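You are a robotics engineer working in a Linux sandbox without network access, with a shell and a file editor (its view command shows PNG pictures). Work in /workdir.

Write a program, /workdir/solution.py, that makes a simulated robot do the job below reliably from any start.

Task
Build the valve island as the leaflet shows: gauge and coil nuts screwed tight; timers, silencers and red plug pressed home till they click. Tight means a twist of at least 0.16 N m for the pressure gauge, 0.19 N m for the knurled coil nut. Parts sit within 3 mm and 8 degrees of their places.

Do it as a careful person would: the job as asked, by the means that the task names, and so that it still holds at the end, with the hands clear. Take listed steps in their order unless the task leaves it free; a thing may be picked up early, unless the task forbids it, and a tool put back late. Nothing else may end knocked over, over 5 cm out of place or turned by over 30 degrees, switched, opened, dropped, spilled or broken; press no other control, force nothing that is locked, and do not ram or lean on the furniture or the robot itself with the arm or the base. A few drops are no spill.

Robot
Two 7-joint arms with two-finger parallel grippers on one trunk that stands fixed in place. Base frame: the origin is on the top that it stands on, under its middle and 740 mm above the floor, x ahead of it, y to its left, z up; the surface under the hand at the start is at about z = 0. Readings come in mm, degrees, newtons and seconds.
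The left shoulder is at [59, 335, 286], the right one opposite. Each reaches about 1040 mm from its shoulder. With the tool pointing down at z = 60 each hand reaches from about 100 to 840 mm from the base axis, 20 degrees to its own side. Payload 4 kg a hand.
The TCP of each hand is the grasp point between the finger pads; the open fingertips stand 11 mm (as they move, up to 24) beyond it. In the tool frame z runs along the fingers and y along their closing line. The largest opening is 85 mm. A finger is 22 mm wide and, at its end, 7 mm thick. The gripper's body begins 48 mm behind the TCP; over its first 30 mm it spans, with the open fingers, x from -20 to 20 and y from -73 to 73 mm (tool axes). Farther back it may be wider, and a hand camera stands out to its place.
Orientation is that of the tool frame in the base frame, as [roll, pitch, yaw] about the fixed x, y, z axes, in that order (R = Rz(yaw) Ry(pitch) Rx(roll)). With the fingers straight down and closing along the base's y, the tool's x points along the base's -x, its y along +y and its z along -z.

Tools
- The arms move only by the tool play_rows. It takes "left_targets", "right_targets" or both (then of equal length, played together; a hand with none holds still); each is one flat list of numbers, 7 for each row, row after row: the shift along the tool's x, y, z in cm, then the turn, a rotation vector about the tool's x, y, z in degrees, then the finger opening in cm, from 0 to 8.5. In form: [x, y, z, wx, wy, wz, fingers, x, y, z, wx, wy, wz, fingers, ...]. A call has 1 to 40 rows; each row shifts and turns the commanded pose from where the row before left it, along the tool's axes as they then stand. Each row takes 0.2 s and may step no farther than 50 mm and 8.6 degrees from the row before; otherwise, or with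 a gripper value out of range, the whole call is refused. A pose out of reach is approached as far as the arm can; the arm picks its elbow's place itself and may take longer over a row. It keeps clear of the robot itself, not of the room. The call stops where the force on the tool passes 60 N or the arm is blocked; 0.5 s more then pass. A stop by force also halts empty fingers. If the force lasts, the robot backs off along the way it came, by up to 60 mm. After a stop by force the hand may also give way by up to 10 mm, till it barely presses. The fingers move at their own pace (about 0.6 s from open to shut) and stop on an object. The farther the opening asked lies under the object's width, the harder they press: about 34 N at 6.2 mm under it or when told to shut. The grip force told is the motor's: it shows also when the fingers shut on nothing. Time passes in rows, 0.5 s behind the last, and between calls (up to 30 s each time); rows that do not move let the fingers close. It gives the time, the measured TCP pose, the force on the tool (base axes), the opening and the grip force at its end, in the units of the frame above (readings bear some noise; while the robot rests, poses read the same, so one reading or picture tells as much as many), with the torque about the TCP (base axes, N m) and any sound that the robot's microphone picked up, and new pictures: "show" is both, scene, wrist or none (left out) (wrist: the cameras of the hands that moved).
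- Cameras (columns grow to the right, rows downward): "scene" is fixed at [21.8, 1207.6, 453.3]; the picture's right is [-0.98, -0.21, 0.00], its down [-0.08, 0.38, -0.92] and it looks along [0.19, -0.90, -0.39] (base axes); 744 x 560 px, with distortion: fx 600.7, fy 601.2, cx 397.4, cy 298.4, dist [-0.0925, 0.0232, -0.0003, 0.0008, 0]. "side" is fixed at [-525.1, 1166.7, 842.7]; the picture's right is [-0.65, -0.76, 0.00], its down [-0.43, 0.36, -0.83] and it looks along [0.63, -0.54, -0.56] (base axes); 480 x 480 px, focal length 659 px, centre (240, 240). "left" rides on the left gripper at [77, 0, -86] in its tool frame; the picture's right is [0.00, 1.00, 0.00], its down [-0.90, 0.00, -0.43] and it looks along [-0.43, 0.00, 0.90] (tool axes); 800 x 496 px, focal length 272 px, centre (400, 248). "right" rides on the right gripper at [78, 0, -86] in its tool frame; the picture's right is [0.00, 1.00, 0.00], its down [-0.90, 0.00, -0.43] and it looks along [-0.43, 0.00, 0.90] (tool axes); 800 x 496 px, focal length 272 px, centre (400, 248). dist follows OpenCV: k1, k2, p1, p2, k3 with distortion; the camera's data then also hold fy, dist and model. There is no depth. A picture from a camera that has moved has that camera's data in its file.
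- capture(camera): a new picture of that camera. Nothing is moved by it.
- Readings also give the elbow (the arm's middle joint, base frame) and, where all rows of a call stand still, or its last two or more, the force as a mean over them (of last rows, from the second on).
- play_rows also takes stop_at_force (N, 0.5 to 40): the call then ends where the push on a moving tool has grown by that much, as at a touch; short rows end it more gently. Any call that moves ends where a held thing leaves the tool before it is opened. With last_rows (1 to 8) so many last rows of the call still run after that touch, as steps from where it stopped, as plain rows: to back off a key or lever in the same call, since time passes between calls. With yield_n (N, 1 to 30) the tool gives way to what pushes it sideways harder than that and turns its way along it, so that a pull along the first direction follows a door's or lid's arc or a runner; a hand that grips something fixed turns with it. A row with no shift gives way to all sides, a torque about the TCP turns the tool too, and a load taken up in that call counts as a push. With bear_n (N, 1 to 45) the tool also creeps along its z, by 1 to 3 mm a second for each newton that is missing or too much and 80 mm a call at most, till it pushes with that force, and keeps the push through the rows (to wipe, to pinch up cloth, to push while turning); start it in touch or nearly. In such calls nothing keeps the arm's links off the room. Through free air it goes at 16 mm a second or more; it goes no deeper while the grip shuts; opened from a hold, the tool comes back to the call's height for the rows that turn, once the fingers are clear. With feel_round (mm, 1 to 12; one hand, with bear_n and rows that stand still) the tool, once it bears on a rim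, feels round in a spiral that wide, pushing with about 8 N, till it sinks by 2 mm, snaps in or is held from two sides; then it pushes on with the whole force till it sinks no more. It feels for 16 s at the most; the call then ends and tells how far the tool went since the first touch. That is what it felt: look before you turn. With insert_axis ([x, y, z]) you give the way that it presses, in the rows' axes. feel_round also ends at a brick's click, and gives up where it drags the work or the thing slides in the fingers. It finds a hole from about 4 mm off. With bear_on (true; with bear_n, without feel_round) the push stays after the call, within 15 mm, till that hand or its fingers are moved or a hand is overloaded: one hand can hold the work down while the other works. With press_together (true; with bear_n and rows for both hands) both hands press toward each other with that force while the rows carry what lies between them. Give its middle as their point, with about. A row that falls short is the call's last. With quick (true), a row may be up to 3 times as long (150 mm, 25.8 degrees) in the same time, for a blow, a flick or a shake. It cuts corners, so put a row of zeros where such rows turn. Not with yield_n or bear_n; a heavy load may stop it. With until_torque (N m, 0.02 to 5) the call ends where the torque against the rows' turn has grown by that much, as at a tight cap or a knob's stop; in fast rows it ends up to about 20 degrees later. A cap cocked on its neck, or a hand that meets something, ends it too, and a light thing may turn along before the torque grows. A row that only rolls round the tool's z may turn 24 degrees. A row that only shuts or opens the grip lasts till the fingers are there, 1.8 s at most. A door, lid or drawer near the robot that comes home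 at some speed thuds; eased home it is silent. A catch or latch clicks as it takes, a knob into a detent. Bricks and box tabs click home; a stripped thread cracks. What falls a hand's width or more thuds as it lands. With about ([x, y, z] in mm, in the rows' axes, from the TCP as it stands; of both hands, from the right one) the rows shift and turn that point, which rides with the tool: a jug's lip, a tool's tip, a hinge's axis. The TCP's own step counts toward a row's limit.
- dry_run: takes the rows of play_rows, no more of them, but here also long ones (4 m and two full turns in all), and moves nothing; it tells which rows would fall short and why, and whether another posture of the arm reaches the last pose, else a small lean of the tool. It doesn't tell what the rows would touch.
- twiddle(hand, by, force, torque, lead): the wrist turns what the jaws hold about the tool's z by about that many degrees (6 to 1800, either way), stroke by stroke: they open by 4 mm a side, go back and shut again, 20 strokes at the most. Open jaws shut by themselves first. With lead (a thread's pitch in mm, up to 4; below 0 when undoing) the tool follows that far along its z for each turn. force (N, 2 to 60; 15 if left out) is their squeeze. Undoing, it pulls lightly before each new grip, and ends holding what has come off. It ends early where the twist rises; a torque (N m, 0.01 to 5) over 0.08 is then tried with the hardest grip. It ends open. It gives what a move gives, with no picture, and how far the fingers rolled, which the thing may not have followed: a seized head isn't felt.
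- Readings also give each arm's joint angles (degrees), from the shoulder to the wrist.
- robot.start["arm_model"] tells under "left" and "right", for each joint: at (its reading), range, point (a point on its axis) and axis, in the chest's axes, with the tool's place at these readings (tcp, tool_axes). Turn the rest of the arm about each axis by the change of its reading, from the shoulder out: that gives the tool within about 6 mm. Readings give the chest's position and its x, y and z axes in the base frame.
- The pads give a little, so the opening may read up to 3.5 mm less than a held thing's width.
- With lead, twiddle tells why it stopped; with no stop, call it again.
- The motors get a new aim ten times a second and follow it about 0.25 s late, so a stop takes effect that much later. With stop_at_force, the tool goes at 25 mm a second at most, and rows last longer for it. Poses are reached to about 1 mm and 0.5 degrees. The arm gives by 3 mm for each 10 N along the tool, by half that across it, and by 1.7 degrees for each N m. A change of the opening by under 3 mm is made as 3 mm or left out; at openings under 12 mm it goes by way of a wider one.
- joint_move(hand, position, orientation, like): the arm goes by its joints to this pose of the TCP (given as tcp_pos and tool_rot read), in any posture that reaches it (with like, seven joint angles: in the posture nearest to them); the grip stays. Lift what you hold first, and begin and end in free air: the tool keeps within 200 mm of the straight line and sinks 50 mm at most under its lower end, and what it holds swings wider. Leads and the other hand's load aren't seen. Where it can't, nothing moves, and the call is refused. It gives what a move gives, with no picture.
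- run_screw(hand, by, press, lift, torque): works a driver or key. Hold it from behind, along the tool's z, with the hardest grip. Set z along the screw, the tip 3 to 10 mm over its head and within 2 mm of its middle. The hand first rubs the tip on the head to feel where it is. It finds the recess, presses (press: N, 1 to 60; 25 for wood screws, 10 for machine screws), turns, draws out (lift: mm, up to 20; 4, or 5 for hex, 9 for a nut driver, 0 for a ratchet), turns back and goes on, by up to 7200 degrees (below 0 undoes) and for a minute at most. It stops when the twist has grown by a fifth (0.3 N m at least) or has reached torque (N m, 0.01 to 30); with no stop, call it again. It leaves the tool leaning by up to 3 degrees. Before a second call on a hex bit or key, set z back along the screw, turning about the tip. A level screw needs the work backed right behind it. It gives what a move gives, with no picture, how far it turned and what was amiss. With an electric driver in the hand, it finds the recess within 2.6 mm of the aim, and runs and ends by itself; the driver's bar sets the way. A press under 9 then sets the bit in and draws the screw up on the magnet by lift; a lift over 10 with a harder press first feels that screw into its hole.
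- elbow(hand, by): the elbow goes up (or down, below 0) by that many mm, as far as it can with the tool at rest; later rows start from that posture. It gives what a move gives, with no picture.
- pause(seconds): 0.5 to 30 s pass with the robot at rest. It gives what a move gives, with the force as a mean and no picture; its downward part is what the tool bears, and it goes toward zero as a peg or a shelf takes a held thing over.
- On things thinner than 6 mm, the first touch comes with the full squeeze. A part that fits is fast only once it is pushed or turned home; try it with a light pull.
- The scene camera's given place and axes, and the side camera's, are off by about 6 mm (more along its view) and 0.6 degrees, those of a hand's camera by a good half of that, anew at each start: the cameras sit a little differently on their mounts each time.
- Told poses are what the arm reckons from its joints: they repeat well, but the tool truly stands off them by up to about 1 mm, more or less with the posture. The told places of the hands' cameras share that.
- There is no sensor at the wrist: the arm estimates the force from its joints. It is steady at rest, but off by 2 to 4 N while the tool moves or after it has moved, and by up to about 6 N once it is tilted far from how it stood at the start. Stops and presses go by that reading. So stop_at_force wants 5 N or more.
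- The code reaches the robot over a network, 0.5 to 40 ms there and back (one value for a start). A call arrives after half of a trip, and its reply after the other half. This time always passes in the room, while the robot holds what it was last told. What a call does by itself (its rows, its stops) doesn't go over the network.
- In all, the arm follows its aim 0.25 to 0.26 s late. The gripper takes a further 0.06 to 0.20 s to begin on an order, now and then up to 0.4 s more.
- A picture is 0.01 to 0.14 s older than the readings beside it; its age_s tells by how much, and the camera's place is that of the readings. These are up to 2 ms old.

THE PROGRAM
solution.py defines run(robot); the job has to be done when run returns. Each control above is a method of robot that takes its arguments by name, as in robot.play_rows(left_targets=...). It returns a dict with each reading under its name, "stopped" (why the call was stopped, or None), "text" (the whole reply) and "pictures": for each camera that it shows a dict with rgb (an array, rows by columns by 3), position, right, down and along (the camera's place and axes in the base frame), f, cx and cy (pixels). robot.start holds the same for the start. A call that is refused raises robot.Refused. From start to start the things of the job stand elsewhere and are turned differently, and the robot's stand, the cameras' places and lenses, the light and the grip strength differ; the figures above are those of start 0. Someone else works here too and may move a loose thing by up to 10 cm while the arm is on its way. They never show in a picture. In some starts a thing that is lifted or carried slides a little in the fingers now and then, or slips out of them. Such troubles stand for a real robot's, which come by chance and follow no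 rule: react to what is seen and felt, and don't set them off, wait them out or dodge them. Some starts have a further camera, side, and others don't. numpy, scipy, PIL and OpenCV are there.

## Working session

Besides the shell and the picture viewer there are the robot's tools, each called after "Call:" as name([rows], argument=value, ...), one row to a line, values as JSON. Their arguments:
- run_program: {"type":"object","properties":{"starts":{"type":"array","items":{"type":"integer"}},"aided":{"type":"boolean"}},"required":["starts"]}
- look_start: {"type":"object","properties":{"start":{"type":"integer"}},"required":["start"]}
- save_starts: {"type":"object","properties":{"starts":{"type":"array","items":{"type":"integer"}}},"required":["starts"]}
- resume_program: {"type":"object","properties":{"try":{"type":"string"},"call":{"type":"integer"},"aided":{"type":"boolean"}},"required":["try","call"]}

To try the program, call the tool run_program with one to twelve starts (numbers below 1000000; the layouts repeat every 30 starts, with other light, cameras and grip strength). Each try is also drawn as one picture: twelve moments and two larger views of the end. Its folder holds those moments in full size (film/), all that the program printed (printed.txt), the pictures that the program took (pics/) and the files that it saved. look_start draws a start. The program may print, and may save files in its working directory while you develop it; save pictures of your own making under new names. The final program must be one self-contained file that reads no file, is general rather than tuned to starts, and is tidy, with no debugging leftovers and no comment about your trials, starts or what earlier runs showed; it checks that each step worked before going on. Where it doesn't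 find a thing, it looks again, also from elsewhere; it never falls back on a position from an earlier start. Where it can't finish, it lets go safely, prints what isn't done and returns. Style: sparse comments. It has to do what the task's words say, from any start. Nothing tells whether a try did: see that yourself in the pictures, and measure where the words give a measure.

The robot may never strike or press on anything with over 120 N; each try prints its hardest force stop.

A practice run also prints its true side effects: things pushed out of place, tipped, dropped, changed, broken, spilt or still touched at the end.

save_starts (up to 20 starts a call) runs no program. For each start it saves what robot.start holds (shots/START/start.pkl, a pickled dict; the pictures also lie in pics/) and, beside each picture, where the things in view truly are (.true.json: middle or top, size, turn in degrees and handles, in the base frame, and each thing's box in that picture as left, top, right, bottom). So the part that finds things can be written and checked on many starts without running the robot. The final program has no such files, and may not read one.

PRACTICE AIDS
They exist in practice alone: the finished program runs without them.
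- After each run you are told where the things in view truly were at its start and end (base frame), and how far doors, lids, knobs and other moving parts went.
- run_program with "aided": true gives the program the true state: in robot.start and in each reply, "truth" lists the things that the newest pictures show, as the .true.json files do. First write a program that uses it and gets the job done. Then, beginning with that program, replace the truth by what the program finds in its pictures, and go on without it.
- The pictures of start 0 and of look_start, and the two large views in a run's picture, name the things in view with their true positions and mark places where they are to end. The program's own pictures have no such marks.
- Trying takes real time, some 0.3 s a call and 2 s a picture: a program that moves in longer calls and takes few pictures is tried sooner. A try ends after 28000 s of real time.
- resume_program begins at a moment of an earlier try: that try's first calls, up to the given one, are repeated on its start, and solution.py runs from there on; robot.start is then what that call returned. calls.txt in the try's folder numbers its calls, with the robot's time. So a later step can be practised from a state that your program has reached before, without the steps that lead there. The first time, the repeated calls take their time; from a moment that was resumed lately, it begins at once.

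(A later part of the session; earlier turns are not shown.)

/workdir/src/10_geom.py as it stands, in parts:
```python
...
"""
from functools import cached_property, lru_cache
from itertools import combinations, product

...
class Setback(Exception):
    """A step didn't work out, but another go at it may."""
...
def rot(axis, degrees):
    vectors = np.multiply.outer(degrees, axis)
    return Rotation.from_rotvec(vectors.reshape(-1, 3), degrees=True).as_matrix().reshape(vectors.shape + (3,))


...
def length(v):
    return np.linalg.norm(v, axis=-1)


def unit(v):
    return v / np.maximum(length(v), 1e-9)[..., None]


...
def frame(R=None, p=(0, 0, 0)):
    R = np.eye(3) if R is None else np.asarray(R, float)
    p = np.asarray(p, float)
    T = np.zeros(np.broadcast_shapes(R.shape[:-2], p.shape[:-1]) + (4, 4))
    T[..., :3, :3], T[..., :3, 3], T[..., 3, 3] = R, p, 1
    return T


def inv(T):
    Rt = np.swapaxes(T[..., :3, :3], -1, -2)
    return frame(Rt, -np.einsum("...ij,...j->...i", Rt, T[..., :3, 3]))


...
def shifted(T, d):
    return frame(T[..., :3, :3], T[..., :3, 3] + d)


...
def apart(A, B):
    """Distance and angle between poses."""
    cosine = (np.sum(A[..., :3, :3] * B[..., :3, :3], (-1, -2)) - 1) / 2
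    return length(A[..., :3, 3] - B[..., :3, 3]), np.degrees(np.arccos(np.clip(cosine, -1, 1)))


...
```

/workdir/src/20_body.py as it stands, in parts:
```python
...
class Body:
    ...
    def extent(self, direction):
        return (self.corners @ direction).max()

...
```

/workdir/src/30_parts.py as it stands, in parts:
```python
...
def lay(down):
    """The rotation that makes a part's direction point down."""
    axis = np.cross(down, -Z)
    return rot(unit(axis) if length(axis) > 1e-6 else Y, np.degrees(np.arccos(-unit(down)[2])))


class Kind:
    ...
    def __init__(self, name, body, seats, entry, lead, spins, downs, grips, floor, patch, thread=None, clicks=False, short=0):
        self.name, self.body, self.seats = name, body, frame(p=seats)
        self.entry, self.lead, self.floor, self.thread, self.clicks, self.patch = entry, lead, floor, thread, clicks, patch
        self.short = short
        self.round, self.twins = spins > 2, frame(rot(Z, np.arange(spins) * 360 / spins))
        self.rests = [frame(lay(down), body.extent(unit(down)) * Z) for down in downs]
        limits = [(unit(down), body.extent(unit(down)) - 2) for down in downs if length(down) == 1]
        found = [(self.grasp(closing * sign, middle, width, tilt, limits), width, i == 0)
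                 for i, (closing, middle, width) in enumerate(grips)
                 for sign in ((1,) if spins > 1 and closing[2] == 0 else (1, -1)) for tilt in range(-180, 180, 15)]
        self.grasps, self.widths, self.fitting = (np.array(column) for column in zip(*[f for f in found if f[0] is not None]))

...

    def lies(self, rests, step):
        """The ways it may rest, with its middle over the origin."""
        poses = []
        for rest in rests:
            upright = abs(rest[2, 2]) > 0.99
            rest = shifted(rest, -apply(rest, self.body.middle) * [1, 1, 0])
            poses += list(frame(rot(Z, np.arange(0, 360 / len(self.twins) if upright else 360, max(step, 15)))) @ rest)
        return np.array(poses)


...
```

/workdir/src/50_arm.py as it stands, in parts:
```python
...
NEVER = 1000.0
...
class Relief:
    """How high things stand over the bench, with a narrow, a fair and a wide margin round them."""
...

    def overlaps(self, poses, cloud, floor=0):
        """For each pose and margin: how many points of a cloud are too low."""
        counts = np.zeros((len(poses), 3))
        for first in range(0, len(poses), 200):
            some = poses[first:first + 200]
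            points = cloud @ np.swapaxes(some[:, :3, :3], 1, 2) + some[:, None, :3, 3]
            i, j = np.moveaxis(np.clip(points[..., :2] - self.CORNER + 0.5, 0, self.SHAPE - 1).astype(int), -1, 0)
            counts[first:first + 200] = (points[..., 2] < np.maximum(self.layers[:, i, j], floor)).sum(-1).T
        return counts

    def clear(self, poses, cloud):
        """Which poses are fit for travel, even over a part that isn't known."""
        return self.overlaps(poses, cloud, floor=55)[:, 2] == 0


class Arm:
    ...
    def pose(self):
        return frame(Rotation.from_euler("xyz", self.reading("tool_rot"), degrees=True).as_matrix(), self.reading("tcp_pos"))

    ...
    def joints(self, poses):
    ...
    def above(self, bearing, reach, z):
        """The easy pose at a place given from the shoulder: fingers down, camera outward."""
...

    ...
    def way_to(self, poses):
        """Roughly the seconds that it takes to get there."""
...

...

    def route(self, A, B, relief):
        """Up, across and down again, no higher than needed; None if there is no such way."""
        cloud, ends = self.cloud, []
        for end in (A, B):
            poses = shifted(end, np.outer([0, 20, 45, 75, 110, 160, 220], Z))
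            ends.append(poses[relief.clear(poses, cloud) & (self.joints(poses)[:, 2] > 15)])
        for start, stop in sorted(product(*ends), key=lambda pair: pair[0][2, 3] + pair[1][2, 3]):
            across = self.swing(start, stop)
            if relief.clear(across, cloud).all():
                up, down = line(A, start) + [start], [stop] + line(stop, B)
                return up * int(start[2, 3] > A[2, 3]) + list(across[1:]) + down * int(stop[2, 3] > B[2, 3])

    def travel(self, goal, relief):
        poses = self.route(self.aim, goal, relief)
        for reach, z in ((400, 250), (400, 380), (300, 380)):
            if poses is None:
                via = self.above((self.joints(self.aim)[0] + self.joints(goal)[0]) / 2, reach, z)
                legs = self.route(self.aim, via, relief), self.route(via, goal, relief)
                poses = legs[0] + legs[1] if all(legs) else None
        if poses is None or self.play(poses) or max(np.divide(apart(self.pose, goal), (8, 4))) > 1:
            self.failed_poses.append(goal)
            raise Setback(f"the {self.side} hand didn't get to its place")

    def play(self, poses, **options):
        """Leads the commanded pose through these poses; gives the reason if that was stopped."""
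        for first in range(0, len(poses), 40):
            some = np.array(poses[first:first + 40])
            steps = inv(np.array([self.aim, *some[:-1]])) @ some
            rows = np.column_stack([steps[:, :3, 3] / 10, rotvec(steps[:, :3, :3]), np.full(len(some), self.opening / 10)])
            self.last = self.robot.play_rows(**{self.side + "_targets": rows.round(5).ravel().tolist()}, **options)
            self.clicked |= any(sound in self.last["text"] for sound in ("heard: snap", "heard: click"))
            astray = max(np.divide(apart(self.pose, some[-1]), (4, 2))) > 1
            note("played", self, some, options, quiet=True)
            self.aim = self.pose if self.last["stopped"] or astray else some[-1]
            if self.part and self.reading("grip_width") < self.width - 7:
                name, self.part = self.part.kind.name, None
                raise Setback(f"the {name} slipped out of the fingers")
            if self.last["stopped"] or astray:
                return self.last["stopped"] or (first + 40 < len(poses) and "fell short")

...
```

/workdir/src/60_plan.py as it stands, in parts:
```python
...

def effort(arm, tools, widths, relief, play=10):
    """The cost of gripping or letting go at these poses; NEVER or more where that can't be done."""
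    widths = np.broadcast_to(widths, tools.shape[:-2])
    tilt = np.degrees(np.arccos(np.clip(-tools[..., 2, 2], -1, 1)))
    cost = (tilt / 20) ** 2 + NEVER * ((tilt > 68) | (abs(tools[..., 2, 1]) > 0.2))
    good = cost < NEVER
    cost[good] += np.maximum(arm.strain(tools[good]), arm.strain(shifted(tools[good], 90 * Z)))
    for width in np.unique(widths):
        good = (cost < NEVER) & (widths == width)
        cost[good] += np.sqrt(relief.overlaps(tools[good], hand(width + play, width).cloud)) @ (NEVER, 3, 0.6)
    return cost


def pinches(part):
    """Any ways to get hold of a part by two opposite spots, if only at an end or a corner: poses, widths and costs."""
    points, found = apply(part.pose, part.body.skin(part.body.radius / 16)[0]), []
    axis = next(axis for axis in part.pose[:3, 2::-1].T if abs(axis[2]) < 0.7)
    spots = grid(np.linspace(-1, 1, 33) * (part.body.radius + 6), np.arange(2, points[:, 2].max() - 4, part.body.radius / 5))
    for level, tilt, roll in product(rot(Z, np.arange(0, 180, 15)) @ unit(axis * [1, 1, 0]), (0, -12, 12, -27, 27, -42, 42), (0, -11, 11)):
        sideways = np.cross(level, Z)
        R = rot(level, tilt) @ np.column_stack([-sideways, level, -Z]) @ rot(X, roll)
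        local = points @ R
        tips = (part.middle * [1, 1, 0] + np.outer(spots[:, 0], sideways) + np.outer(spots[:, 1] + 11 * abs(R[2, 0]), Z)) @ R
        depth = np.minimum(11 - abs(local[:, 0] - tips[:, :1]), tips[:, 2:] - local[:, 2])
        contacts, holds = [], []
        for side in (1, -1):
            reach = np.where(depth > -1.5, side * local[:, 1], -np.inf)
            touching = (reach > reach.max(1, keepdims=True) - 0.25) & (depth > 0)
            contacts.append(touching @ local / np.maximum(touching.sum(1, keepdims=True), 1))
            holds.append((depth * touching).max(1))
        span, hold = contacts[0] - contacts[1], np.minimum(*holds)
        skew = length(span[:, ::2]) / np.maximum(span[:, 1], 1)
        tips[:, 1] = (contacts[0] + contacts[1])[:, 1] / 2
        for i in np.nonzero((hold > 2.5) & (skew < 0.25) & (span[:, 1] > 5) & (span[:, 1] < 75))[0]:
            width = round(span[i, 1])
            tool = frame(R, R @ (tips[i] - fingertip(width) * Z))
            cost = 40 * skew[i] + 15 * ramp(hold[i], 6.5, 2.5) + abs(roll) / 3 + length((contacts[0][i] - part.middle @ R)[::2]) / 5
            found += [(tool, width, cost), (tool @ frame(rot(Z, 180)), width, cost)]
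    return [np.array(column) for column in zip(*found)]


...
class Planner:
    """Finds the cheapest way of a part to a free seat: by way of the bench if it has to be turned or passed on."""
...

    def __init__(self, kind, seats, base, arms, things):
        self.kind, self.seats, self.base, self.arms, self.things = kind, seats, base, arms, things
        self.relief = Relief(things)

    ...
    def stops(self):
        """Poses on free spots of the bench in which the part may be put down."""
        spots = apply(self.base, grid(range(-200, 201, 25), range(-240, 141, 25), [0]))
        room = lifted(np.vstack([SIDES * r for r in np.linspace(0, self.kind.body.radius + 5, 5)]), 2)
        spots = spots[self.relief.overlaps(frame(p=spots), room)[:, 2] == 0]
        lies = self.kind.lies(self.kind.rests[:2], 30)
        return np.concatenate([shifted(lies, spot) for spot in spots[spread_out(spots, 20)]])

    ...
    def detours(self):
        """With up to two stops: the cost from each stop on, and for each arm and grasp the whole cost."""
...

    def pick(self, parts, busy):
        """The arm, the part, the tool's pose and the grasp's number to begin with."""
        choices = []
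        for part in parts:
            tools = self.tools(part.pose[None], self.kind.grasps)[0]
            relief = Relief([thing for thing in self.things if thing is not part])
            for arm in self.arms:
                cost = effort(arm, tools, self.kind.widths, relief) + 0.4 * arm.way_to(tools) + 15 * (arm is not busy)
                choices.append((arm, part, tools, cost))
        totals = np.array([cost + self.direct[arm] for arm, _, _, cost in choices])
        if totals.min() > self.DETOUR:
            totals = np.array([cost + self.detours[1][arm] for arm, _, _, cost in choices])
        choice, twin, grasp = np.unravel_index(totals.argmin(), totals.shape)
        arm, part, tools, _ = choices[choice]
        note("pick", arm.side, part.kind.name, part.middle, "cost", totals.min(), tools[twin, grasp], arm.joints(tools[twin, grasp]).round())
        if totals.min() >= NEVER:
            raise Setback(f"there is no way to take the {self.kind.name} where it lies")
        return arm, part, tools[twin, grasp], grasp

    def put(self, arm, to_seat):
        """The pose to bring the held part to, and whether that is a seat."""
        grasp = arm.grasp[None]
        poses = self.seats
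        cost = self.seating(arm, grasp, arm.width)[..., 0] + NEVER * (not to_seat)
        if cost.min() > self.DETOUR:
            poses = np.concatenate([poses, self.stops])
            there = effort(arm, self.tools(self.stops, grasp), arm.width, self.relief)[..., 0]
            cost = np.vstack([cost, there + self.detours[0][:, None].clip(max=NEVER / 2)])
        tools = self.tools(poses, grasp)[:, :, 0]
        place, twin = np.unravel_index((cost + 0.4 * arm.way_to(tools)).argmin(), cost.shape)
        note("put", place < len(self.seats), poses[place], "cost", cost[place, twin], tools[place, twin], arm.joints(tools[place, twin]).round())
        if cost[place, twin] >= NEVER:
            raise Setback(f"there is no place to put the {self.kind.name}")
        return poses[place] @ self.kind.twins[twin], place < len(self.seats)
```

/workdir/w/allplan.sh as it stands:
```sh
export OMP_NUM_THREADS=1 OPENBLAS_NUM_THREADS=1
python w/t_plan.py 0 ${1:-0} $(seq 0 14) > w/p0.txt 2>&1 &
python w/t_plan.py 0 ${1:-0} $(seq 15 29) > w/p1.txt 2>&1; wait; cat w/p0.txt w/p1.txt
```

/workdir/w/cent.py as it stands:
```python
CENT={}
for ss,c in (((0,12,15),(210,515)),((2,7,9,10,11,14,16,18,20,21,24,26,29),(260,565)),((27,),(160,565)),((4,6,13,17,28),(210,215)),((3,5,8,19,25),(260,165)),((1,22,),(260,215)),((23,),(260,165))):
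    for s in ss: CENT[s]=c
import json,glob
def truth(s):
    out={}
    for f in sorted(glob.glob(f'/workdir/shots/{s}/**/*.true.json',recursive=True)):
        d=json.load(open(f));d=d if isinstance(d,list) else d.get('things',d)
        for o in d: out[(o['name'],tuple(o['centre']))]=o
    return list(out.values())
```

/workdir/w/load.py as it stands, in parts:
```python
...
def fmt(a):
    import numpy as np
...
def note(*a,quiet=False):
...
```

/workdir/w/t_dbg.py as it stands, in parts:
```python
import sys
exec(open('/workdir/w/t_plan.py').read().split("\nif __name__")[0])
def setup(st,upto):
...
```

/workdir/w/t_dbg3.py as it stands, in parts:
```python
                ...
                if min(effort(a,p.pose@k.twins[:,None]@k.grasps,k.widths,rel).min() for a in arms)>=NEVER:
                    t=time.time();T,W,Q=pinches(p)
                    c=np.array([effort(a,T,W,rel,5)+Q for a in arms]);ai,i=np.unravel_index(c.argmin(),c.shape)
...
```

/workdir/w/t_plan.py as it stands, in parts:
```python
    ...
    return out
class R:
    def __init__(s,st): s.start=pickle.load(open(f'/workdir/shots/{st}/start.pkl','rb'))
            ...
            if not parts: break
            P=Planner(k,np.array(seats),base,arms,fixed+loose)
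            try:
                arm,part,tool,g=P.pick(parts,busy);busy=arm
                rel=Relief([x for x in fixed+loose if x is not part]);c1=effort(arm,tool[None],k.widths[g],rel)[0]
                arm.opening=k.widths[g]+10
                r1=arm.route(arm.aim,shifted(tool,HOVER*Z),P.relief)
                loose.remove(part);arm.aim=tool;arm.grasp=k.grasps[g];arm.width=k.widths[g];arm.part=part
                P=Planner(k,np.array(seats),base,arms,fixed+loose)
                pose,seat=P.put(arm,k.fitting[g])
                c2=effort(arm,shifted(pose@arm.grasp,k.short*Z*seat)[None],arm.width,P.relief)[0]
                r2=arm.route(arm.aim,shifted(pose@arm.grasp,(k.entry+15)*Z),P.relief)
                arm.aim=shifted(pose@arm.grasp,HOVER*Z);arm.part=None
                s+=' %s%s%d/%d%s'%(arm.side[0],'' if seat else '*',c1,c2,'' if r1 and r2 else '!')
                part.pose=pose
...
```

View /workdir/w/a.png

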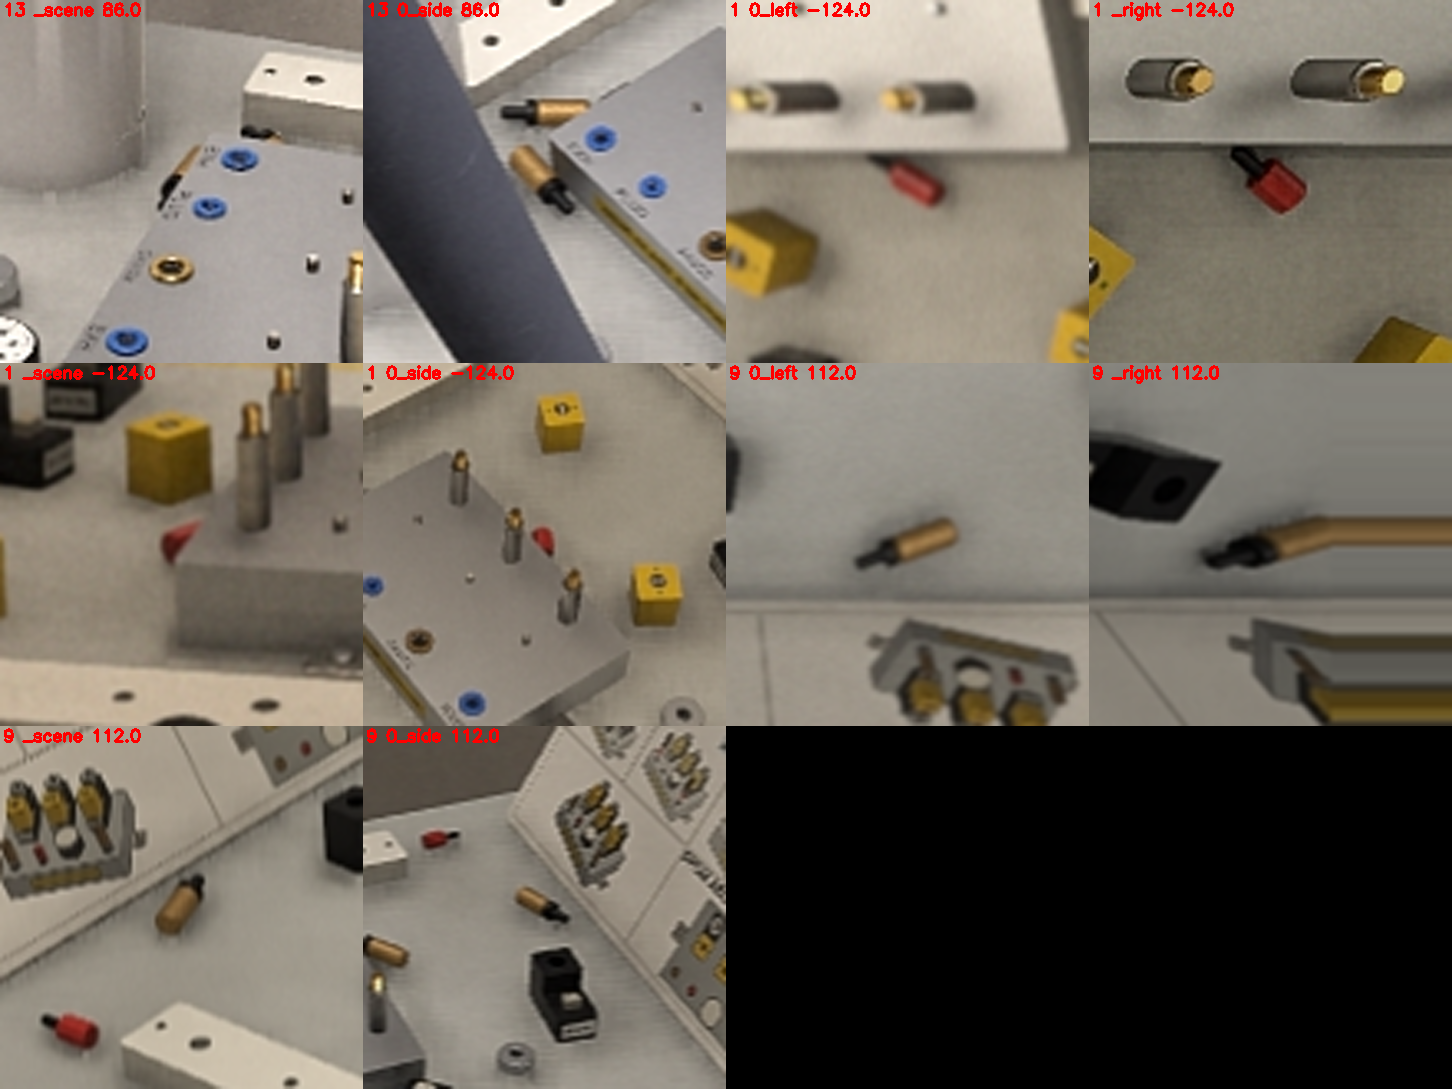

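```bash
cd /workdir && python - <<'EOF'
p='/workdir/src/60_plan.py';s=open(p).read()
a=s.index('    def pick(');b=s.index('    def put(')
s=s[:a]+'''    def pick(self, parts, busy):
        """The best Grip to begin with."""
        kind, best = self.kind, []
        reliefs = [Relief([thing for thing in self.things if thing is not part]) for part in parts]

        def consider(options, play, onward):
            for part, relief in zip(parts, reliefs):
                tools, widths, cost, fitting = np.broadcast_arrays(*options(part)) if False else options(part)
                for arm in self.arms:
                    total = effort(arm, tools, widths, relief, play) + cost + onward[arm] + 0.4 * arm.way_to(tools) + 15 * (arm is not busy)
                    i = np.unravel_index(total.argmin(), total.shape)
                    best.append(Grip(total[i], arm, part, tools[i], widths[i[-1]], play, fitting[i[-1]]))
            return min(grip.cost for grip in best)

        def proper(part):
            return self.tools(part.pose[None], kind.grasps)[0], kind.widths, 0, kind.fitting

        if consider(proper, 10, self.direct) > self.DETOUR and consider(proper, 10, self.detours[1]) > 2 * self.DETOUR:
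            consider(pinches, 5, dict.fromkeys(self.arms, min(self.detours[0].min(), NEVER / 2) + 10))
        grip = min(best, key=lambda grip: grip.cost)
        note("pick", grip.arm.side, kind.name, grip.part.middle, "cost", grip.cost, grip.tool, grip.arm.joints(grip.tool).round(), grip.width, grip.play)
        if grip.cost >= NEVER:
            raise Setback(f"there is no way to take the {kind.name} where it lies")
        return grip

'''+s[b:]
s=s.replace("np.broadcast_arrays(*options(part)) if False else options(part)","options(part)")
s=s.replace('''found += [(tool, width, cost), (tool @ frame(rot(Z, 180)), width, cost)]''','''found += [(tool, width, cost, False), (tool @ frame(rot(Z, 180)), width, cost, False)]''')
s=s.replace('''def effort(''','''Grip = namedtuple("Grip", "cost arm part tool width play fitting")


def effort(''',1)
open(p,'w').write(s)
p='/workdir/src/10_geom.py';s=open(p).read()
s=s.replace("from functools","from collections import namedtuple\nfrom functools").replace("combinations, ","")
open(p,'w').write(s)
p='/workdir/w/t_plan.py';s=open(p).read()
s=s.replace("arm,part,tool,g=P.pick(parts,busy);busy=arm","G=P.pick(parts,busy);arm,part,tool=G[1:4];busy=arm").replace("k.widths[g],rel)","G.width,rel,G.play)").replace("k.widths[g]+10","G.width+G.play").replace("k.grasps[g];arm.width=k.widths[g]","inv(part.pose)@tool;arm.width=G.width").replace("k.fitting[g]","G.fitting").replace("'' if seat else '*'","'' if seat else '*' if G.play>5 else '^'")
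open(p,'w').write(s)
EOF
sed -i 's/T,W,Q=pinches/T,W,Q,_=pinches/' w/t_dbg3.py
bash w/allplan.sh 0; echo; bash w/allplan.sh 1 | awk -F'|' '{print substr($1,1,20),"|",$5,"|",$6}'; python -c "
exec(open('w/cent.py').read())
for s in range(30): print(s,[(o['centre'][0]-CENT[s][0],o['centre'][1]-CENT[s][1],o['yaw']) for o in truth(s) if 'leaf' in o['name']][:2],end='; ')"
```

```text
0 16  l0/5| l2/6 l11/9 l^0/0 l0/11| l0/10 l0/10 l0/11| l3/20 l13/17 r*0/0 l0/9| l^0/0 l6/8 l^1/1 l3/14| l^2/0 l3/22 8s
1 16  r^1/0 l5/8| l0/6 l2/9 r0/8| r0/10 r0/10 r0/10| r0/5 r0/5 r0/14| r13/13! r*0/0! r5/9| FAIL 6s
2 16  l0/3| l0/6 l0/6 l3/20| l0/10 l0/10 l1/10| l0/5 l1/5 l*2/2 l0/7| l*0/0 l5/8 l^3/0 r5/8!| l15/18 5s
3 16  r1/2| r1/6 r4/6 l*0/0 l0/10| l0/10 l0/10 l0/10| r0/5 r3/13 r15/8| r3/12 r*1/0! l5/8| l^15/0 r5/18 7s
4 16  r3/2!| r0/6 r0/6 r13/9| r0/10 r1/10 r5/10| r0/5 r0/5 r4/15!| r*12/2 r5/9 r^15/0! r9/7!| r2/29! 4s
5 16  r1/3!| r0/6 r0/6 r2/9!| r0/10 r0/10 r0/10| r0/5 r0/5 r1/7| l6/10 l^7/0 r5/8| r5/18! 3s
6 16  r0/2| r0/6 r4/6 r20/18!| r0/10 r0/10 r0/10| r0/5 r2/5 r6/8| r*3/0 r2/13 r^3/0! r8/7!| r*0/0! r5/25! 7s
7 16  l^1/0 l10/4| l0/6 l0/6 l2/20| l4/10 l4/12 l8/13!| l1/5 l0/13 l0/15| l9/9 l*0/0 r5/8!| l*0/0 l2/22 6s
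8 16  r1/3!| r1/6 r0/9 r4/9| r0/10 r0/10 r0/10| r0/5 r0/5 r*3/0 r0/7| l*6/2 l6/8 l^5/0 l7/8| l*0/0 r5/18! 8s
9 16  l3/3| l0/6 l0/6 l5/11| l0/10 l0/10 l5/10| l0/11 l8/20 l*6/5 l0/7| l15/4 l^9/0 l2/14| l*0/0 l2/22 5s
10 16  l0/3| l0/6 l3/6 l*12/2 l0/9| l0/10 l0/10 l3/12| l1/5 l2/5 l4/15| l6/14 l^6/0 l2/14| l*0/0 l5/18 5s
11 16  l0/3| l2/6 l3/6 l4/20| l0/10 l3/10 l3/10| l0/5 l2/13 l*8/0 l0/7| l6/9 l*0/0 l2/14| l^7/0 l6/18 5s
12 16  FAIL| l0/6 l0/9 l*2/2 l0/11| l1/10 l2/12! l5/12| l0/5 l5/8 l4/14| l*17/0 l6/8 l^7/4 l6/8| l*4/0 l2/21 9s
13 16  r0/2| r0/6 r0/6 l3/14| l0/10 l4/13 l14/10| l0/8 l1/14 l5/22| r^15/0! r2/14 FAIL| r^5/0 r5/25! 5s
14 16  l^0/0 l10/4| l0/6 l0/6 l6/14| l0/10 l6/10 l2/12| l2/13 l2/20 l*16/5 l0/7| l5/9 l7/14| l^3/0 l2/22 8s
15 16  l0/5| l0/6 l10/9 l*0/0 l0/11| l0/10 l2/12 l9/13| l0/12 l1/13 l^0/0 l0/9| l*3/0 l5/10 l^5/0 l3/14| l8/18 7s
16 16  l0/3| l0/6 l0/6 l1/9| l0/10 l4/10 l11/10| l0/5 l2/13 l*5/5! l0/7| l15/12 l*14/0 l3/14| l*0/0 l2/22 4s
17 16  r^4/0! r9/5!| r0/6 r0/6 r10/9| r0/10 r3/10 r11/10| r1/5 r^2/0 r0/5 r^1/0 r0/7| r*0/0 r2/14! l^5/0 l5/12!| l*3/0! r2/29! 18s
18 16  l0/3| l0/6 l0/6 l0/9| l0/10 l2/10 l^15/0 l0/10| l0/11 l3/13 r*2/0! l0/7| l*4/0 l5/8 l^5/0 r5/8| l6/18 7s
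19 16  r0/2| r0/6 r0/6 l3/10| l0/10 l0/10 l15/12| l0/5 r0/5 r5/14!| r6/12! r^4/0! l5/8| l^4/0 r5/18 6s
20 16  l0/3| l0/6 l0/6 l0/9| l0/10 l0/10 l0/10| l0/11 l1/13 l^8/4! l0/7| l5/9 l*2/2 r5/8| l2/22 6s
21 16  l0/3| l0/6 l0/6 l^0/0 l0/9| l1/10 l6/10 l6/10| l0/5 l0/5 l0/15| l2/14 l5/14| l^6/0 l2/22 5s
22 16  r0/2| r0/6 r1/6 r9/9| r0/10 r0/10 r0/10| r0/5 r0/5 r0/14| l2/12 l^0/0 l6/8| l^6/0 r5/24 5s
23 16  r1/2| r0/6 l0/8 l*7/0 l0/10| l0/10 l0/10 l1/10| l0/5 l0/6 l1/14| l9/12 r^20/0 r5/8| r^4/0 r5/18 8s
24 16  l1/3| l0/6 l0/6 l3/9| l0/10 l2/12 l14/10| l0/5 l3/5 l5/15| l15/12 l*0/0 r5/8| l5/25 3s
25 16  r6/5!| r0/6! r0/6 r1/9| r0/10 r0/10 r5/14| r0/5 r8/5 r*0/0 r0/7| r*8/2! r5/8! r^5/0! l5/8| r3/22! 8s
26 16  l0/3| l1/6 l3/6 l3/14| l0/10 l0/10 l0/10| l0/5 l0/11 l*2/2 l0/7| l*0/0 l5/8 l^5/0 l2/14| l*9/0 l5/18 6s
27 16  l0/3| l0/6 l5/24! l^5/1 l0/11| l1/10 l2/12 l6/12| l0/5 l1/7 l0/14| l*0/0 l6/8 l*0/0 l2/13| l^5/0 l6/18 6s
28 16  r^0/0 l11/4| l0/9 l^0/0 l0/9 l^10/4! r0/9| r0/10 r0/10 r2/10!| r0/5 r2/5 r14/8| r25/9! r^14/1! l5/12!| l^0/0! r5/25! 16s
29 16  l4/3| l0/6 l0/10 l5/8| l0/10 l0/10 l5/10| l0/5 l2/5 l*2/2 l0/7| r8/8! l^3/0 l5/8| l*0/0 l5/18 4s

0 16  l0/5 |  l4/12 l^0/0 l3/14 |  l*1/0 l2/22 7s
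1 16  r^1/0 l5/8 |  r5/8! r*11/0! l6/8 |  FAIL 7s
2 16  l0/3 |  r5/8! l^3/0 l5/9 |  l^2/0 l2/22 5s
3 16  r1/2 |  l5/12 l6/8 |  FAIL 5s
4 16  r3/2! |  r4/13! r^15/0! l5/12! |  r7/29! 3s
5 16  r1/3! |  l*6/5 l5/8 l^5/0 l5/8 |  r*0/0 r5/18 5s
6 16  r0/2 |  r17/13! l9/23! |  r2/29! 4s
7 16  l^1/0 l10/4 |  l5/9 l20/14 |  l3/29 4s
8 16  r1/3! |  l6/10 l^5/0 l5/8 |  l*4/0 r5/18 6s
9 16  l3/3 |  l^6/0 l5/8 l^14/0 l3/14 |  l5/22 5s
10 16  l0/3 |  l*2/0 l5/8 l^5/0 r5/8! |  l5/22 5s
11 16  l0/3 |  l8/12 l*0/0 r5/8 |  l*7/0 l5/18 4s
12 16  FAIL |  l13/10 l^11/1 r5/8 |  l^4/1 l2/21 7s
13 16  r0/2 |  r^7/0! l5/8 FAIL |  l^4/0 r5/25! 5s
14 16  l^0/0 l10/4 |  l18/12 l*9/2 r5/8 |  l*16/0 l5/18 7s
15 16  l0/5 |  l5/10 l^10/0 l3/14 |  l^4/0 l3/22 8s
16 16  l0/3 |  l5/9 l^1/0 l3/14 |  l7/25 4s
17 16  r^1/0! l12/4 |  r*14/0 l5/8 l^5/0 l8/12! |  l^1/0! r5/25! 18s
18 16  l0/3 |  l^2/0 l5/8 l^4/0 l2/14 |  l12/22 7s
19 16  r0/2 |  r*0/0 r5/8 l*3/0 l5/8 |  l*10/0 r5/18! 5s
20 16  l0/3 |  l6/9 l*0/0 l2/14 |  l8/29 5s
21 16  l0/3 |  l5/8 l*0/0 r5/8 |  FAIL 5s
22 16  r0/2 |  r2/13! l14/11 |  l^6/0 r5/24! 3s
23 16  r1/2 |  l^1/0 l6/10 r^13/0! r5/8! |  r*15/0 r2/22! 8s
24 16  l1/3 |  l3/14 l*0/0 r5/8! |  l*2/2 l2/22 3s
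25 16  r6/5! |  r5/12! r^5/0! l5/8 |  l*0/0 r5/18! 6s
26 16  l0/3 |  l*0/0 l5/8 l^5/0 l3/14 |  l^1/0 l2/22 5s
27 16  l0/3 |  l5/9 l*0/0 r2/12! |  l^23/0 l6/18 5s
28 16  r^0/0! r9/6! |  l4/12 l^7/0 l5/12! |  r6/25! 14s
29 16  l4/3 |  l5/9 l^3/0 r5/8! |  l5/25 4s
0 [(354.0, -605.0, -90.0)]; 1 []; 2 [(354.0, -605.0, -90.0)]; 3 [(354.0, 0.0, -90.0)]; 4 [(354.0, 0.0, -90.0)]; 5 [(345.0, 18.0, -90.0)]; 6 [(354.0, 0.0, -90.0)]; 7 [(334.0, -15.0, -91.0)]; 8 [(354.0, 0.0, -90.0)]; 9 [(354.0, 0.0, -90.0)]; 10 []; 11 []; 12 []; 13 [(354.0, 0.0, -90.0)]; 14 []; 15 [(354.0, 0.0, -90.0), (354.0, -605.0, -90.0)]; 16 [(354.0, -605.0, -90.0)]; 17 []; 18 [(354.0, -605.0, -90.0)]; 19 [(354.0, 0.0, -90.0)]; 20 [(354.0, -605.0, -90.0)]; 21 [(338.0, -17.0, -92.0), (354.0, -605.0, -90.0)]; 22 [(354.0, 0.0, -90.0)]; 23 []; 24 [(354.0, -605.0, -90.0)]; 25 [(354.0, 0.0, -90.0)]; 26 [(354.0, -605.0, -90.0)]; 27 [(354.0, 0.0, -90.0), (354.0, -605.0, -90.0)]; 28 [(349.0, 16.0, -89.0)]; 29 [(354.0, -605.0, -90.0)]; 
```

```bash
cd /workdir && python - <<'EOF'
p='/workdir/src/50_arm.py';s=open(p).read()
a=s.index('    def travel(');b=s.index('    def play(')
s=s[:a]+'''    def path(self, goal, relief):
        """A route to a pose, if need be by way of an easy one."""
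        poses = self.route(self.aim, goal, relief)
        bearings = self.joints(self.aim)[0], self.joints(goal)[0]
        for (reach, z), share in product(((420, 200), (520, 250), (380, 380), (300, 400)), (0.5, 0, 1)):
            if poses is None:
                via = self.above(np.interp(share, (0, 1), bearings), reach, z)
                legs = self.route(self.aim, via, relief), self.route(via, goal, relief)
                poses = legs[0] + legs[1] if all(legs) else None
        return poses

    def travel(self, goal, relief):
        poses = self.path(goal, relief)
        if poses is None or self.play(poses) or max(np.divide(apart(self.pose, goal), (8, 4))) > 1:
            self.failed_poses.append(goal)
            raise Setback(f"the {self.side} hand didn't get to its place")

'''+s[b:]
open(p,'w').write(s)
p='/workdir/src/60_plan.py';s=open(p).read()
s=s.replace('''    def __init__(self, kind, seats, base, arms, things):
        self.kind, self.seats, self.base, self.arms, self.things = kind, seats, base, arms, things
''','''    def __init__(self, parts, seats, base, arms, things):
        self.parts, self.kind, self.seats, self.base, self.arms, self.things = parts, parts[0].kind, seats, base, arms, things
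''')
s=s.replace('''        lies = self.kind.lies(self.kind.rests[:2], 30)
''','''        lies = self.kind.lies(self.kind.rests[sorted({*range(len(self.kind.rests[:2])), *self.kind.resting(self.poses)})], 30)
''').replace("self.kind.resting(self.poses)","(self.kind.resting(part.pose) for part in self.parts)")
s=s.replace("def pick(self, parts, busy):","def pick(self, busy):").replace("kind, best = self.kind, []","kind, parts, best = self.kind, self.parts, []")
s=s.replace('''            consider(pinches, 5, dict.fromkeys(self.arms, min(self.detours[0].min(), NEVER / 2) + 10))
''','''            consider(makeshift, 5, dict.fromkeys(self.arms, 10))
''').replace('''        if consider(proper''','''        def makeshift(part):
            tools, widths, cost = pinches(part)
            onward = self.detours[0][kind.resting(self.stops) == kind.resting(part.pose)].min()
            return tools, widths, cost + onward, np.zeros(len(tools), bool)

        if consider(proper''').replace("cost, False)","cost)")
open(p,'w').write(s)
p='/workdir/src/30_parts.py';s=open(p).read()
s=s.replace("self.rests = [frame(lay(down), body.extent(unit(down)) * Z) for down in downs]","self.rests = np.array([frame(lay(down), body.extent(unit(down)) * Z) for down in downs])")
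s=s.replace('''    def lies(self''','''    def resting(self, poses):
        """The number of the rest that each pose is nearest to."""
        up = poses[..., 2, :3]
        if self.round:
            up = length(up[..., :2])[..., None] * X + up * Z
        return (up @ self.rests[:, 2, :3].T).argmax(-1)

    def lies(self''')
open(p,'w').write(s)
p='/workdir/w/t_plan.py';s=open(p).read()
s=s.replace("P=Planner(k,np.array(seats),base,arms,fixed+loose)\n            try","P=Planner(parts,np.array(seats),base,arms,fixed+loose)\n            try").replace("P=Planner(k,","P=Planner([part],").replace("P.pick(parts,busy)","P.pick(busy)").replace("arm.route(arm.aim,","arm.path(")
open(p,'w').write(s)
EOF
sed -i 's/T,W,Q,_=pinches/T,W,Q=pinches/' w/t_dbg3.py
bash w/allplan.sh 0 | grep -E '!|FAIL|Err'
```

```text
1 16  r^1/0 l5/8| l0/6 l2/9 r0/8| r0/10 r0/10 r0/10| r0/5 r0/5 r0/14| r13/13! r*0/0! r5/9| FAIL 7s
3 16  r1/2| r1/6 r4/6 l*0/0 l0/10| l0/10 l0/10 l0/10| r0/5 r3/13 r15/8| r3/12 r*1/0! l5/8| l^15/0 r5/18 7s
4 16  r3/2| r0/6 r0/6 r13/9| r0/10 r1/10 r5/10| r0/5 r0/5 r4/15| r*12/2 r5/9 r^15/0 r9/7!| r2/29! 4s
5 16  r1/3!| r0/6 r0/6 r2/9!| r0/10 r0/10 r0/10| r0/5 r0/5 r1/7| l6/10 l^7/0 r5/8| r5/18! 3s
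6 16  r0/2| r0/6 r4/6 r20/18!| r0/10 r0/10 r0/10| r0/5 r2/5 r6/8| r*3/0 r2/13 r^3/0 r8/7!| r*0/0! r5/25! 6s
7 16  l^1/0 l10/4| l0/6 l0/6 l2/20| l4/10 l4/12 l8/13!| l1/5 l0/13 l0/15| l9/9 l*0/0 r5/8| l*0/0 l2/22 6s
8 16  r1/3!| r1/6 r0/9 r4/9| r0/10 r0/10 r0/10| r0/5 r0/5 r*3/0 r0/7| l*6/2 l6/8 l^5/0 l7/8| l*0/0 r5/18 8s
12 16  l*5/7 l7/8| l0/6 l0/9 l*2/2 l0/11| l1/10 l2/12! l5/12| l0/5 l5/8 l4/14| l*17/0 l6/8 l^7/4 l3/14| l*4/0 l2/22 10s
13 16  r0/2| r0/6 r0/6 l3/14| l0/10 l4/13 l14/10| l0/8 l1/14 l5/22| r^15/0! r2/14 FAIL| r^5/0 r5/25! 5s
16 16  l0/3| l0/6 l0/6 l1/9| l0/10 l4/10 l11/10| l0/5 l2/13 l*5/5! l0/7| l15/12 l*14/0 l3/14| l*0/0 l2/22 4s
17 16  r^4/0! r9/5| r0/6 r0/6 r10/9| r0/10 r3/10 r11/10| r1/5 r^2/0 r0/5 r^1/0 r0/7| r*0/0 r2/14 l^5/0 l5/12!| l*3/0! r2/29! 19s
18 16  l0/3| l0/6 l0/6 l0/9| l0/10 l2/10 l^15/0 l0/10| l0/11 l3/13 r*2/0! l0/7| l*4/0 l5/8 l^5/0 r5/8| l6/18 7s
19 16  r0/2| r0/6 r0/6 l3/10| l0/10 l0/10 l15/12| l0/5 r0/5 r5/14!| r6/12 r^4/0! l5/8| l^4/0 r5/18 5s
20 16  l0/3| l0/6 l0/6 l0/9| l0/10 l0/10 l0/10| l0/11 l1/13 l^8/4! l0/7| l5/9 l*2/2 r5/8| l2/22 5s
25 16  r6/5!| r0/6! r0/6 r1/9| r0/10 r0/10 r5/14| r0/5 r8/5 r*0/0 r0/7| r*8/2! r5/8! r^5/0 l5/8| r3/22 8s
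27 16  l0/3| l0/6 l5/24! l^5/1 l0/11| l1/10 l2/12 l6/12| l0/5 l1/7 l0/14| l*0/0 l6/8 l*0/0 l2/13| l^5/0 l6/18 8s
28 16  r^0/0 l11/4| l0/9 l^0/0 l0/9 l^10/4! r0/9| r0/10 r0/10 r2/10!| r0/5 r2/5 r14/8| r25/9 r^14/1 l5/12!| l^0/0! r5/25! 17s
29 16  l4/3| l0/6 l0/10 l5/8| l0/10 l0/10 l5/10| l0/5 l2/5 l*2/2 l0/7| r8/8! l^3/0 l5/8| l*0/0 l5/18 5s
```

```bash
cd /workdir && python - <<'EOF'
p='/workdir/src/50_arm.py';s=open(p).read()
s=s.replace('''    def overlaps(self, poses, cloud, floor=0):
        """For each pose and margin: how many points of a cloud are too low."""
        counts = np.zeros((len(poses), 3))
        for first in range(0, len(poses), 200):
            some = poses[first:first + 200]
            points = cloud @ np.swapaxes(some[:, :3, :3], 1, 2) + some[:, None, :3, 3]
            i, j = np.moveaxis(np.clip(points[..., :2] - self.CORNER + 0.5, 0, self.SHAPE - 1).astype(int), -1, 0)
            counts[first:first + 200] = (points[..., 2] < np.maximum(self.layers[:, i, j], floor)).sum(-1).T
        return counts

    def clear(self, poses, cloud):
        """Which poses are fit for travel, even over a part that isn't known."""
        return self.overlaps(poses, cloud, floor=55)[:, 2] == 0
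''','''    def under(self, poses, cloud):
        """The heights of a cloud's points at some poses, and those of the layers there."""
        points = cloud @ np.swapaxes(poses[:, :3, :3], 1, 2) + poses[:, None, :3, 3]
        i, j = np.moveaxis(np.clip(points[..., :2] - self.CORNER + 0.5, 0, self.SHAPE - 1).astype(int), -1, 0)
        return points[..., 2], self.layers[:, i, j]

    def overlaps(self, poses, cloud):
        """For each pose and margin: how many points of a cloud are too low."""
        return np.vstack([np.less(*self.under(some, cloud)).sum(-1).T for some in np.array_split(poses, 1 + len(poses) // 200)])

    def clear(self, poses, cloud, tight=False):
        """Which poses are fit for travel, even over a part that isn't known; tight ones may pass close by the trunk."""
        z, (narrow, _, wide) = self.under(poses, cloud)
        return (z > np.where(tight & (wide > 1000), np.maximum(narrow, 100), np.maximum(wide, 55))).all(-1)
''')
s=s.replace("def route(self, A, B, relief):","def route(self, A, B, relief, tight):").replace("relief.clear(poses, cloud) &","relief.clear(poses, cloud, tight) &").replace("relief.clear(across, cloud)","relief.clear(across, cloud, tight)")
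a=s.index('    def path(');b=s.index('    def travel(')
s=s[:a]+'''    def path(self, goal, relief):
        """A route to a pose, if need be by way of an easy one."""
        bearings = np.linspace(self.joints(self.aim)[0], self.joints(goal)[0], 3)[[1, 0, 2]]
        vias = [[self.above(bearing, reach, z)] for reach, z in ((420, 200), (520, 250), (380, 380)) for bearing in bearings]
        for tight, via in product((False, True), [[]] + vias):
            stations = [self.aim, *via, goal]
            legs = [self.route(A, B, relief, tight) for A, B in zip(stations, stations[1:])]
            if all(legs):
                return sum(legs, [])

'''+s[b:]
open(p,'w').write(s)
EOF
bash w/allplan.sh 0 | grep -E '!|FAIL|Err'
```

```text
1 16  r^1/0 l5/8| l0/6 l2/9 r0/8| r0/10 r0/10 r0/10| r0/5 r0/5 r0/14| r13/13 r*0/0! r5/9| FAIL 7s
4 16  r3/2| r0/6 r0/6 r13/9| r0/10 r1/10 r5/10| r0/5 r0/5 r4/15| r*12/2 r5/9 r^15/0 r9/7| r2/29! 4s
5 16  r1/3| r0/6 r0/6 r2/9!| r0/10 r0/10 r0/10| r0/5 r0/5 r1/7| l6/10 l^7/0 r5/8| r5/18 3s
6 16  r0/2| r0/6 r4/6 r20/18!| r0/10 r0/10 r0/10| r0/5 r2/5 r6/8| r*3/0 r2/13 r^3/0 r8/7| r*0/0! r5/25 6s
12 16  l*5/7 l7/8| l0/6 l0/9 l*2/2 l0/11| l1/10 l2/12! l5/12| l0/5 l5/8 l4/14| l*17/0 l6/8 l^7/4 l3/14| l*4/0 l2/22 10s
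13 16  r0/2| r0/6 r0/6 l3/14| l0/10 l4/13 l14/10| l0/8 l1/14 l5/22| r^15/0 r2/14 FAIL| r^5/0 r5/25! 6s
17 16  r^4/0! r9/5| r0/6 r0/6 r10/9| r0/10 r3/10 r11/10| r1/5 r^2/0 r0/5 r^1/0 r0/7| r*0/0 r2/14 l^5/0 l5/12| l*3/0! r2/29 18s
20 16  l0/3| l0/6 l0/6 l0/9| l0/10 l0/10 l0/10| l0/11 l1/13 l^8/4! l0/7| l5/9 l*2/2 r5/8| l2/22 5s
27 16  l0/3| l0/6 l5/24! l^5/1 l0/11| l1/10 l2/12 l6/12| l0/5 l1/7 l0/14| l*0/0 l6/8 l*0/0 l2/13| l^5/0 l6/18 9s
28 16  r^0/0 l11/4| l0/9 l^0/0 l0/9 l^10/4! r0/9| r0/10 r0/10 r2/10| r0/5 r2/5 r14/8| r25/9 r^14/1 l5/12!| l^0/0! r5/25 17s
29 16  l4/3| l0/6 l0/10 l5/8| l0/10 l0/10 l5/10| l0/5 l2/5 l*2/2 l0/7| r8/8! l^3/0 l5/8| l*0/0 l5/18 5s
```

```bash
cd /workdir && python - <<'EOF'
p='/workdir/w/t_plan.py';s=open(p).read()
s=s.replace("                r1=arm.path(shifted(tool,HOVER*Z),P.relief)\n","                r1=arm.path(shifted(tool,HOVER*Z),P.relief)\n                if not r1: dbg(arm,shifted(tool,HOVER*Z),P.relief)\n")
s=s.replace("                arm.aim=shifted(pose@arm.grasp,HOVER*Z)","                if not r2: dbg(arm,shifted(pose@arm.grasp,(k.entry+15)*Z),P.relief)\n                arm.aim=shifted(pose@arm.grasp,HOVER*Z)")
s=s.replace("class R:","""def dbg(arm,goal,rel):
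    for e in (arm.aim,goal):
        ps=shifted(e,np.outer([0,20,45,75,110,160,220],Z));print('   ',arm.side,fmt(e),arm.joints(e).round(),rel.clear(ps,arm.cloud,True).astype(int),arm.joints(ps)[:,2].round(),arm.part is not None)
class R:""")
open(p,'w').write(s)
EOF
python w/t_plan.py 0 0 4 5 6 12 20 27 29 | cut -c1-220
```

```text
    right <[158.8, 273.7, 122.5] z[0.25, 0.43, -0.87] x[-0.43, -0.75, -0.5]> [  87.   37.  100.  -41.   21. -117.] [0 0 0 0 0 0 0] [100.  99.  97.  95.  92.  87.  79.] False
    right <[364.6, 124.9, 84.4] z[-0.46, -0.19, -0.87] x[-0.8, -0.32, 0.5]> [  49.   66.   43.   13.   98. -155.] [1 1 1 1 1 1 1] [43. 42. 41. 38. 34. 25.  0.] False
4 16  r3/2| r0/6 r0/6 r13/9| r0/10 r1/10 r5/10| r0/5 r0/5 r4/15| r*12/2 r5/9 r^15/0 r9/7| r2/29! 5s
    right <[296.0, 109.0, 119.5] z[0.0, 0.0, -1.0] x[-1.0, 0.0, 0.0]> [  62.   37.   92.    0.   52. -118.] [1 1 1 1 1 1 1] [92. 90. 88. 86. 82. 76. 67.] False
    right <[130.3, 234.6, 87.5] z[0.0, 0.0, -1.0] x[-0.93, -0.36, 0.0]> [  83.   47.   77.    0.   56. -118.] [0 0 0 0 0 0 0] [77. 76. 74. 72. 69. 63. 53.] False
5 16  r1/3| r0/6 r0/6 r2/9!| r0/10 r0/10 r0/10| r0/5 r0/5 r1/7| l6/10 l^7/0 r5/8| r5/18 3s
    right <[246.0, 271.0, 119.5] z[0.0, 0.0, -1.0] x[1.0, 0.0, 0.0]> [73. 53. 58.  0. 69. 73.] [1 1 1 1 1 1 1] [58. 56. 54. 51. 46. 37. 18.] False
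    right <[81.5, 245.0, 85.6] z[-0.47, 0.18, -0.87] x[-0.81, 0.31, 0.5]> [  72.   48.   84.   39.   53. -112.] [0 0 0 0 0 0 0] [84. 84. 83. 81. 78. 74. 67.] False
    right <[158.8, 273.7, 122.5] z[0.25, 0.43, -0.87] x[-0.43, -0.75, -0.5]> [  87.   37.  100.  -41.   21. -117.] [0 0 0 0 0 0 0] [100.  98.  97.  95.  92.  87.  79.] False
    right <[416.0, 217.4, 82.3] z[-0.0, -0.0, -1.0] x[-0.98, 0.19, 0.0]> [  57.   59.   52.   -0.   69. -112.] [1 1 1 1 1 1 1] [52. 51. 49. 46. 42. 33. 14.] False
6 16  r0/2| r0/6 r4/6 r20/18!| r0/10 r0/10 r0/10| r0/5 r2/5 r6/8| r*3/0 r2/13 r^3/0 r8/7| r*0/0! r5/25 7s
    left <[257.0, 576.0, 152.4] z[-0.18, -0.18, -0.97] x[0.68, 0.68, -0.26]> [ 50.  24. 110.   1.  61.   4.] [1 1 1 1 1 1 1] [110. 109. 107. 104. 100.  93.  84.] False
    left <[-3.3, 231.4, 84.6] z[0.35, 0.36, -0.87] x[-0.6, -0.62, -0.5]> [-129.   28.  139.    4.   44.    2.] [1 1 1 1 1 1 1] [139. 138. 136. 134. 130. 125. 117.] False
    left <[-3.3, 231.4, 29.6] z[0.35, 0.36, -0.87] x[-0.6, -0.62, -0.5]> [-129.   39.  140.    5.   31.    0.] [0 0 0 1 1 1 1] [140. 140. 139. 138. 135. 131. 124.] True
    left <[252.0, 471.0, 121.9] z[-0.0, -0.5, -0.87] x[-0.0, 0.87, -0.5]> [ 57.  27. 122. -19.  58. -19.] [0 1 1 1 1 1 1] [122. 121. 119. 117. 114. 108. 100.] True
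12 16  l*5/7 l7/8| l0/6 l0/9 l*2/2 l0/11| l1/10 l2/12! l5/12| l0/5 l5/8 l4/14| l*17/0 l6/8 l^7/4 l3/14| l*4/0 l2/22 11s
    left <[275.5, 509.0, 137.3] z[-0.26, 0.0, -0.97] x[0.97, -0.0, -0.26]> [ 31.  20. 120.  10.  52.  24.] [1 1 1 1 1 1 1] [120. 119. 117. 114. 110. 103.  94.] False
    left <[115.7, 253.7, 82.8] z[-0.67, -0.07, -0.74] x[0.74, 0.08, -0.67]> [-12.  36. 140. -17.  46.  -2.] [0 0 0 0 0 0 0] [140. 140. 139. 137. 135. 130. 123.] False
20 16  l0/3| l0/6 l0/6 l0/9| l0/10 l0/10 l0/10| l0/11 l1/13 l^8/4! l0/7| l5/9 l*2/2 r5/8| l2/22 6s
    left <[196.0, 621.0, 119.5] z[0.0, 0.0, -1.0] x[1.0, 0.0, 0.0]> [ 65.  19. 125.   0.  36.  65.] [1 1 1 1 1 1 1] [125. 124. 121. 118. 114. 108.  99.] False
    left <[-39.2, 396.8, 83.3] z[0.51, 0.49, -0.71] x[-0.51, -0.49, -0.71]> [-162.   38.  140.  -25.   47.   -1.] [0 0 1 1 1 1 1] [140. 140. 139. 137. 135. 130. 124.] False
    left <[-39.2, 396.8, 28.3] z[0.51, 0.49, -0.71] x[-0.51, -0.49, -0.71]> [-162.   50.  140.  -31.   37.    7.] [0 0 0 1 1 1 1] [140. 140. 140. 140. 138. 135. 130.] True
    left <[185.7, 565.0, 120.6] z[0.71, -0.0, -0.71] x[-0.71, -0.0, -0.71]> [112.  30. 142. -62.  48. -10.] [0 1 1 1 1 1 1] [142. 141. 140. 138. 134. 129. 121.] True
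27 16  l0/3| l0/6 l5/24! l^5/1 l0/11| l1/10 l2/12 l6/12| l0/5 l1/7 l0/14| l*0/0 l6/8 l*0/0 l2/13| l^5/0 l6/18 8s
    right <[354.3, -499.9, 400.0] z[0.0, 0.0, -1.0] x[0.87, -0.5, 0.0]> [-30.   4.  86.   0.  91.  -0.] [1 1 1 1 1 1 1] [86. 82. 77. 70. 62. 47. 16.] False
    right <[141.5, 422.3, 82.6] z[-0.32, 0.63, -0.71] x[0.32, -0.63, -0.71]> [72. 57. 75. 70. 32. 78.] [0 0 0 0 0 0 0] [75. 75. 74. 73. 72. 68. 62.] False
29 16  l4/3| l0/6 l0/10 l5/8| l0/10 l0/10 l5/10| l0/5 l2/5 l*2/2 l0/7| r8/8! l^3/0 l5/8| l*0/0 l5/18 5s
```

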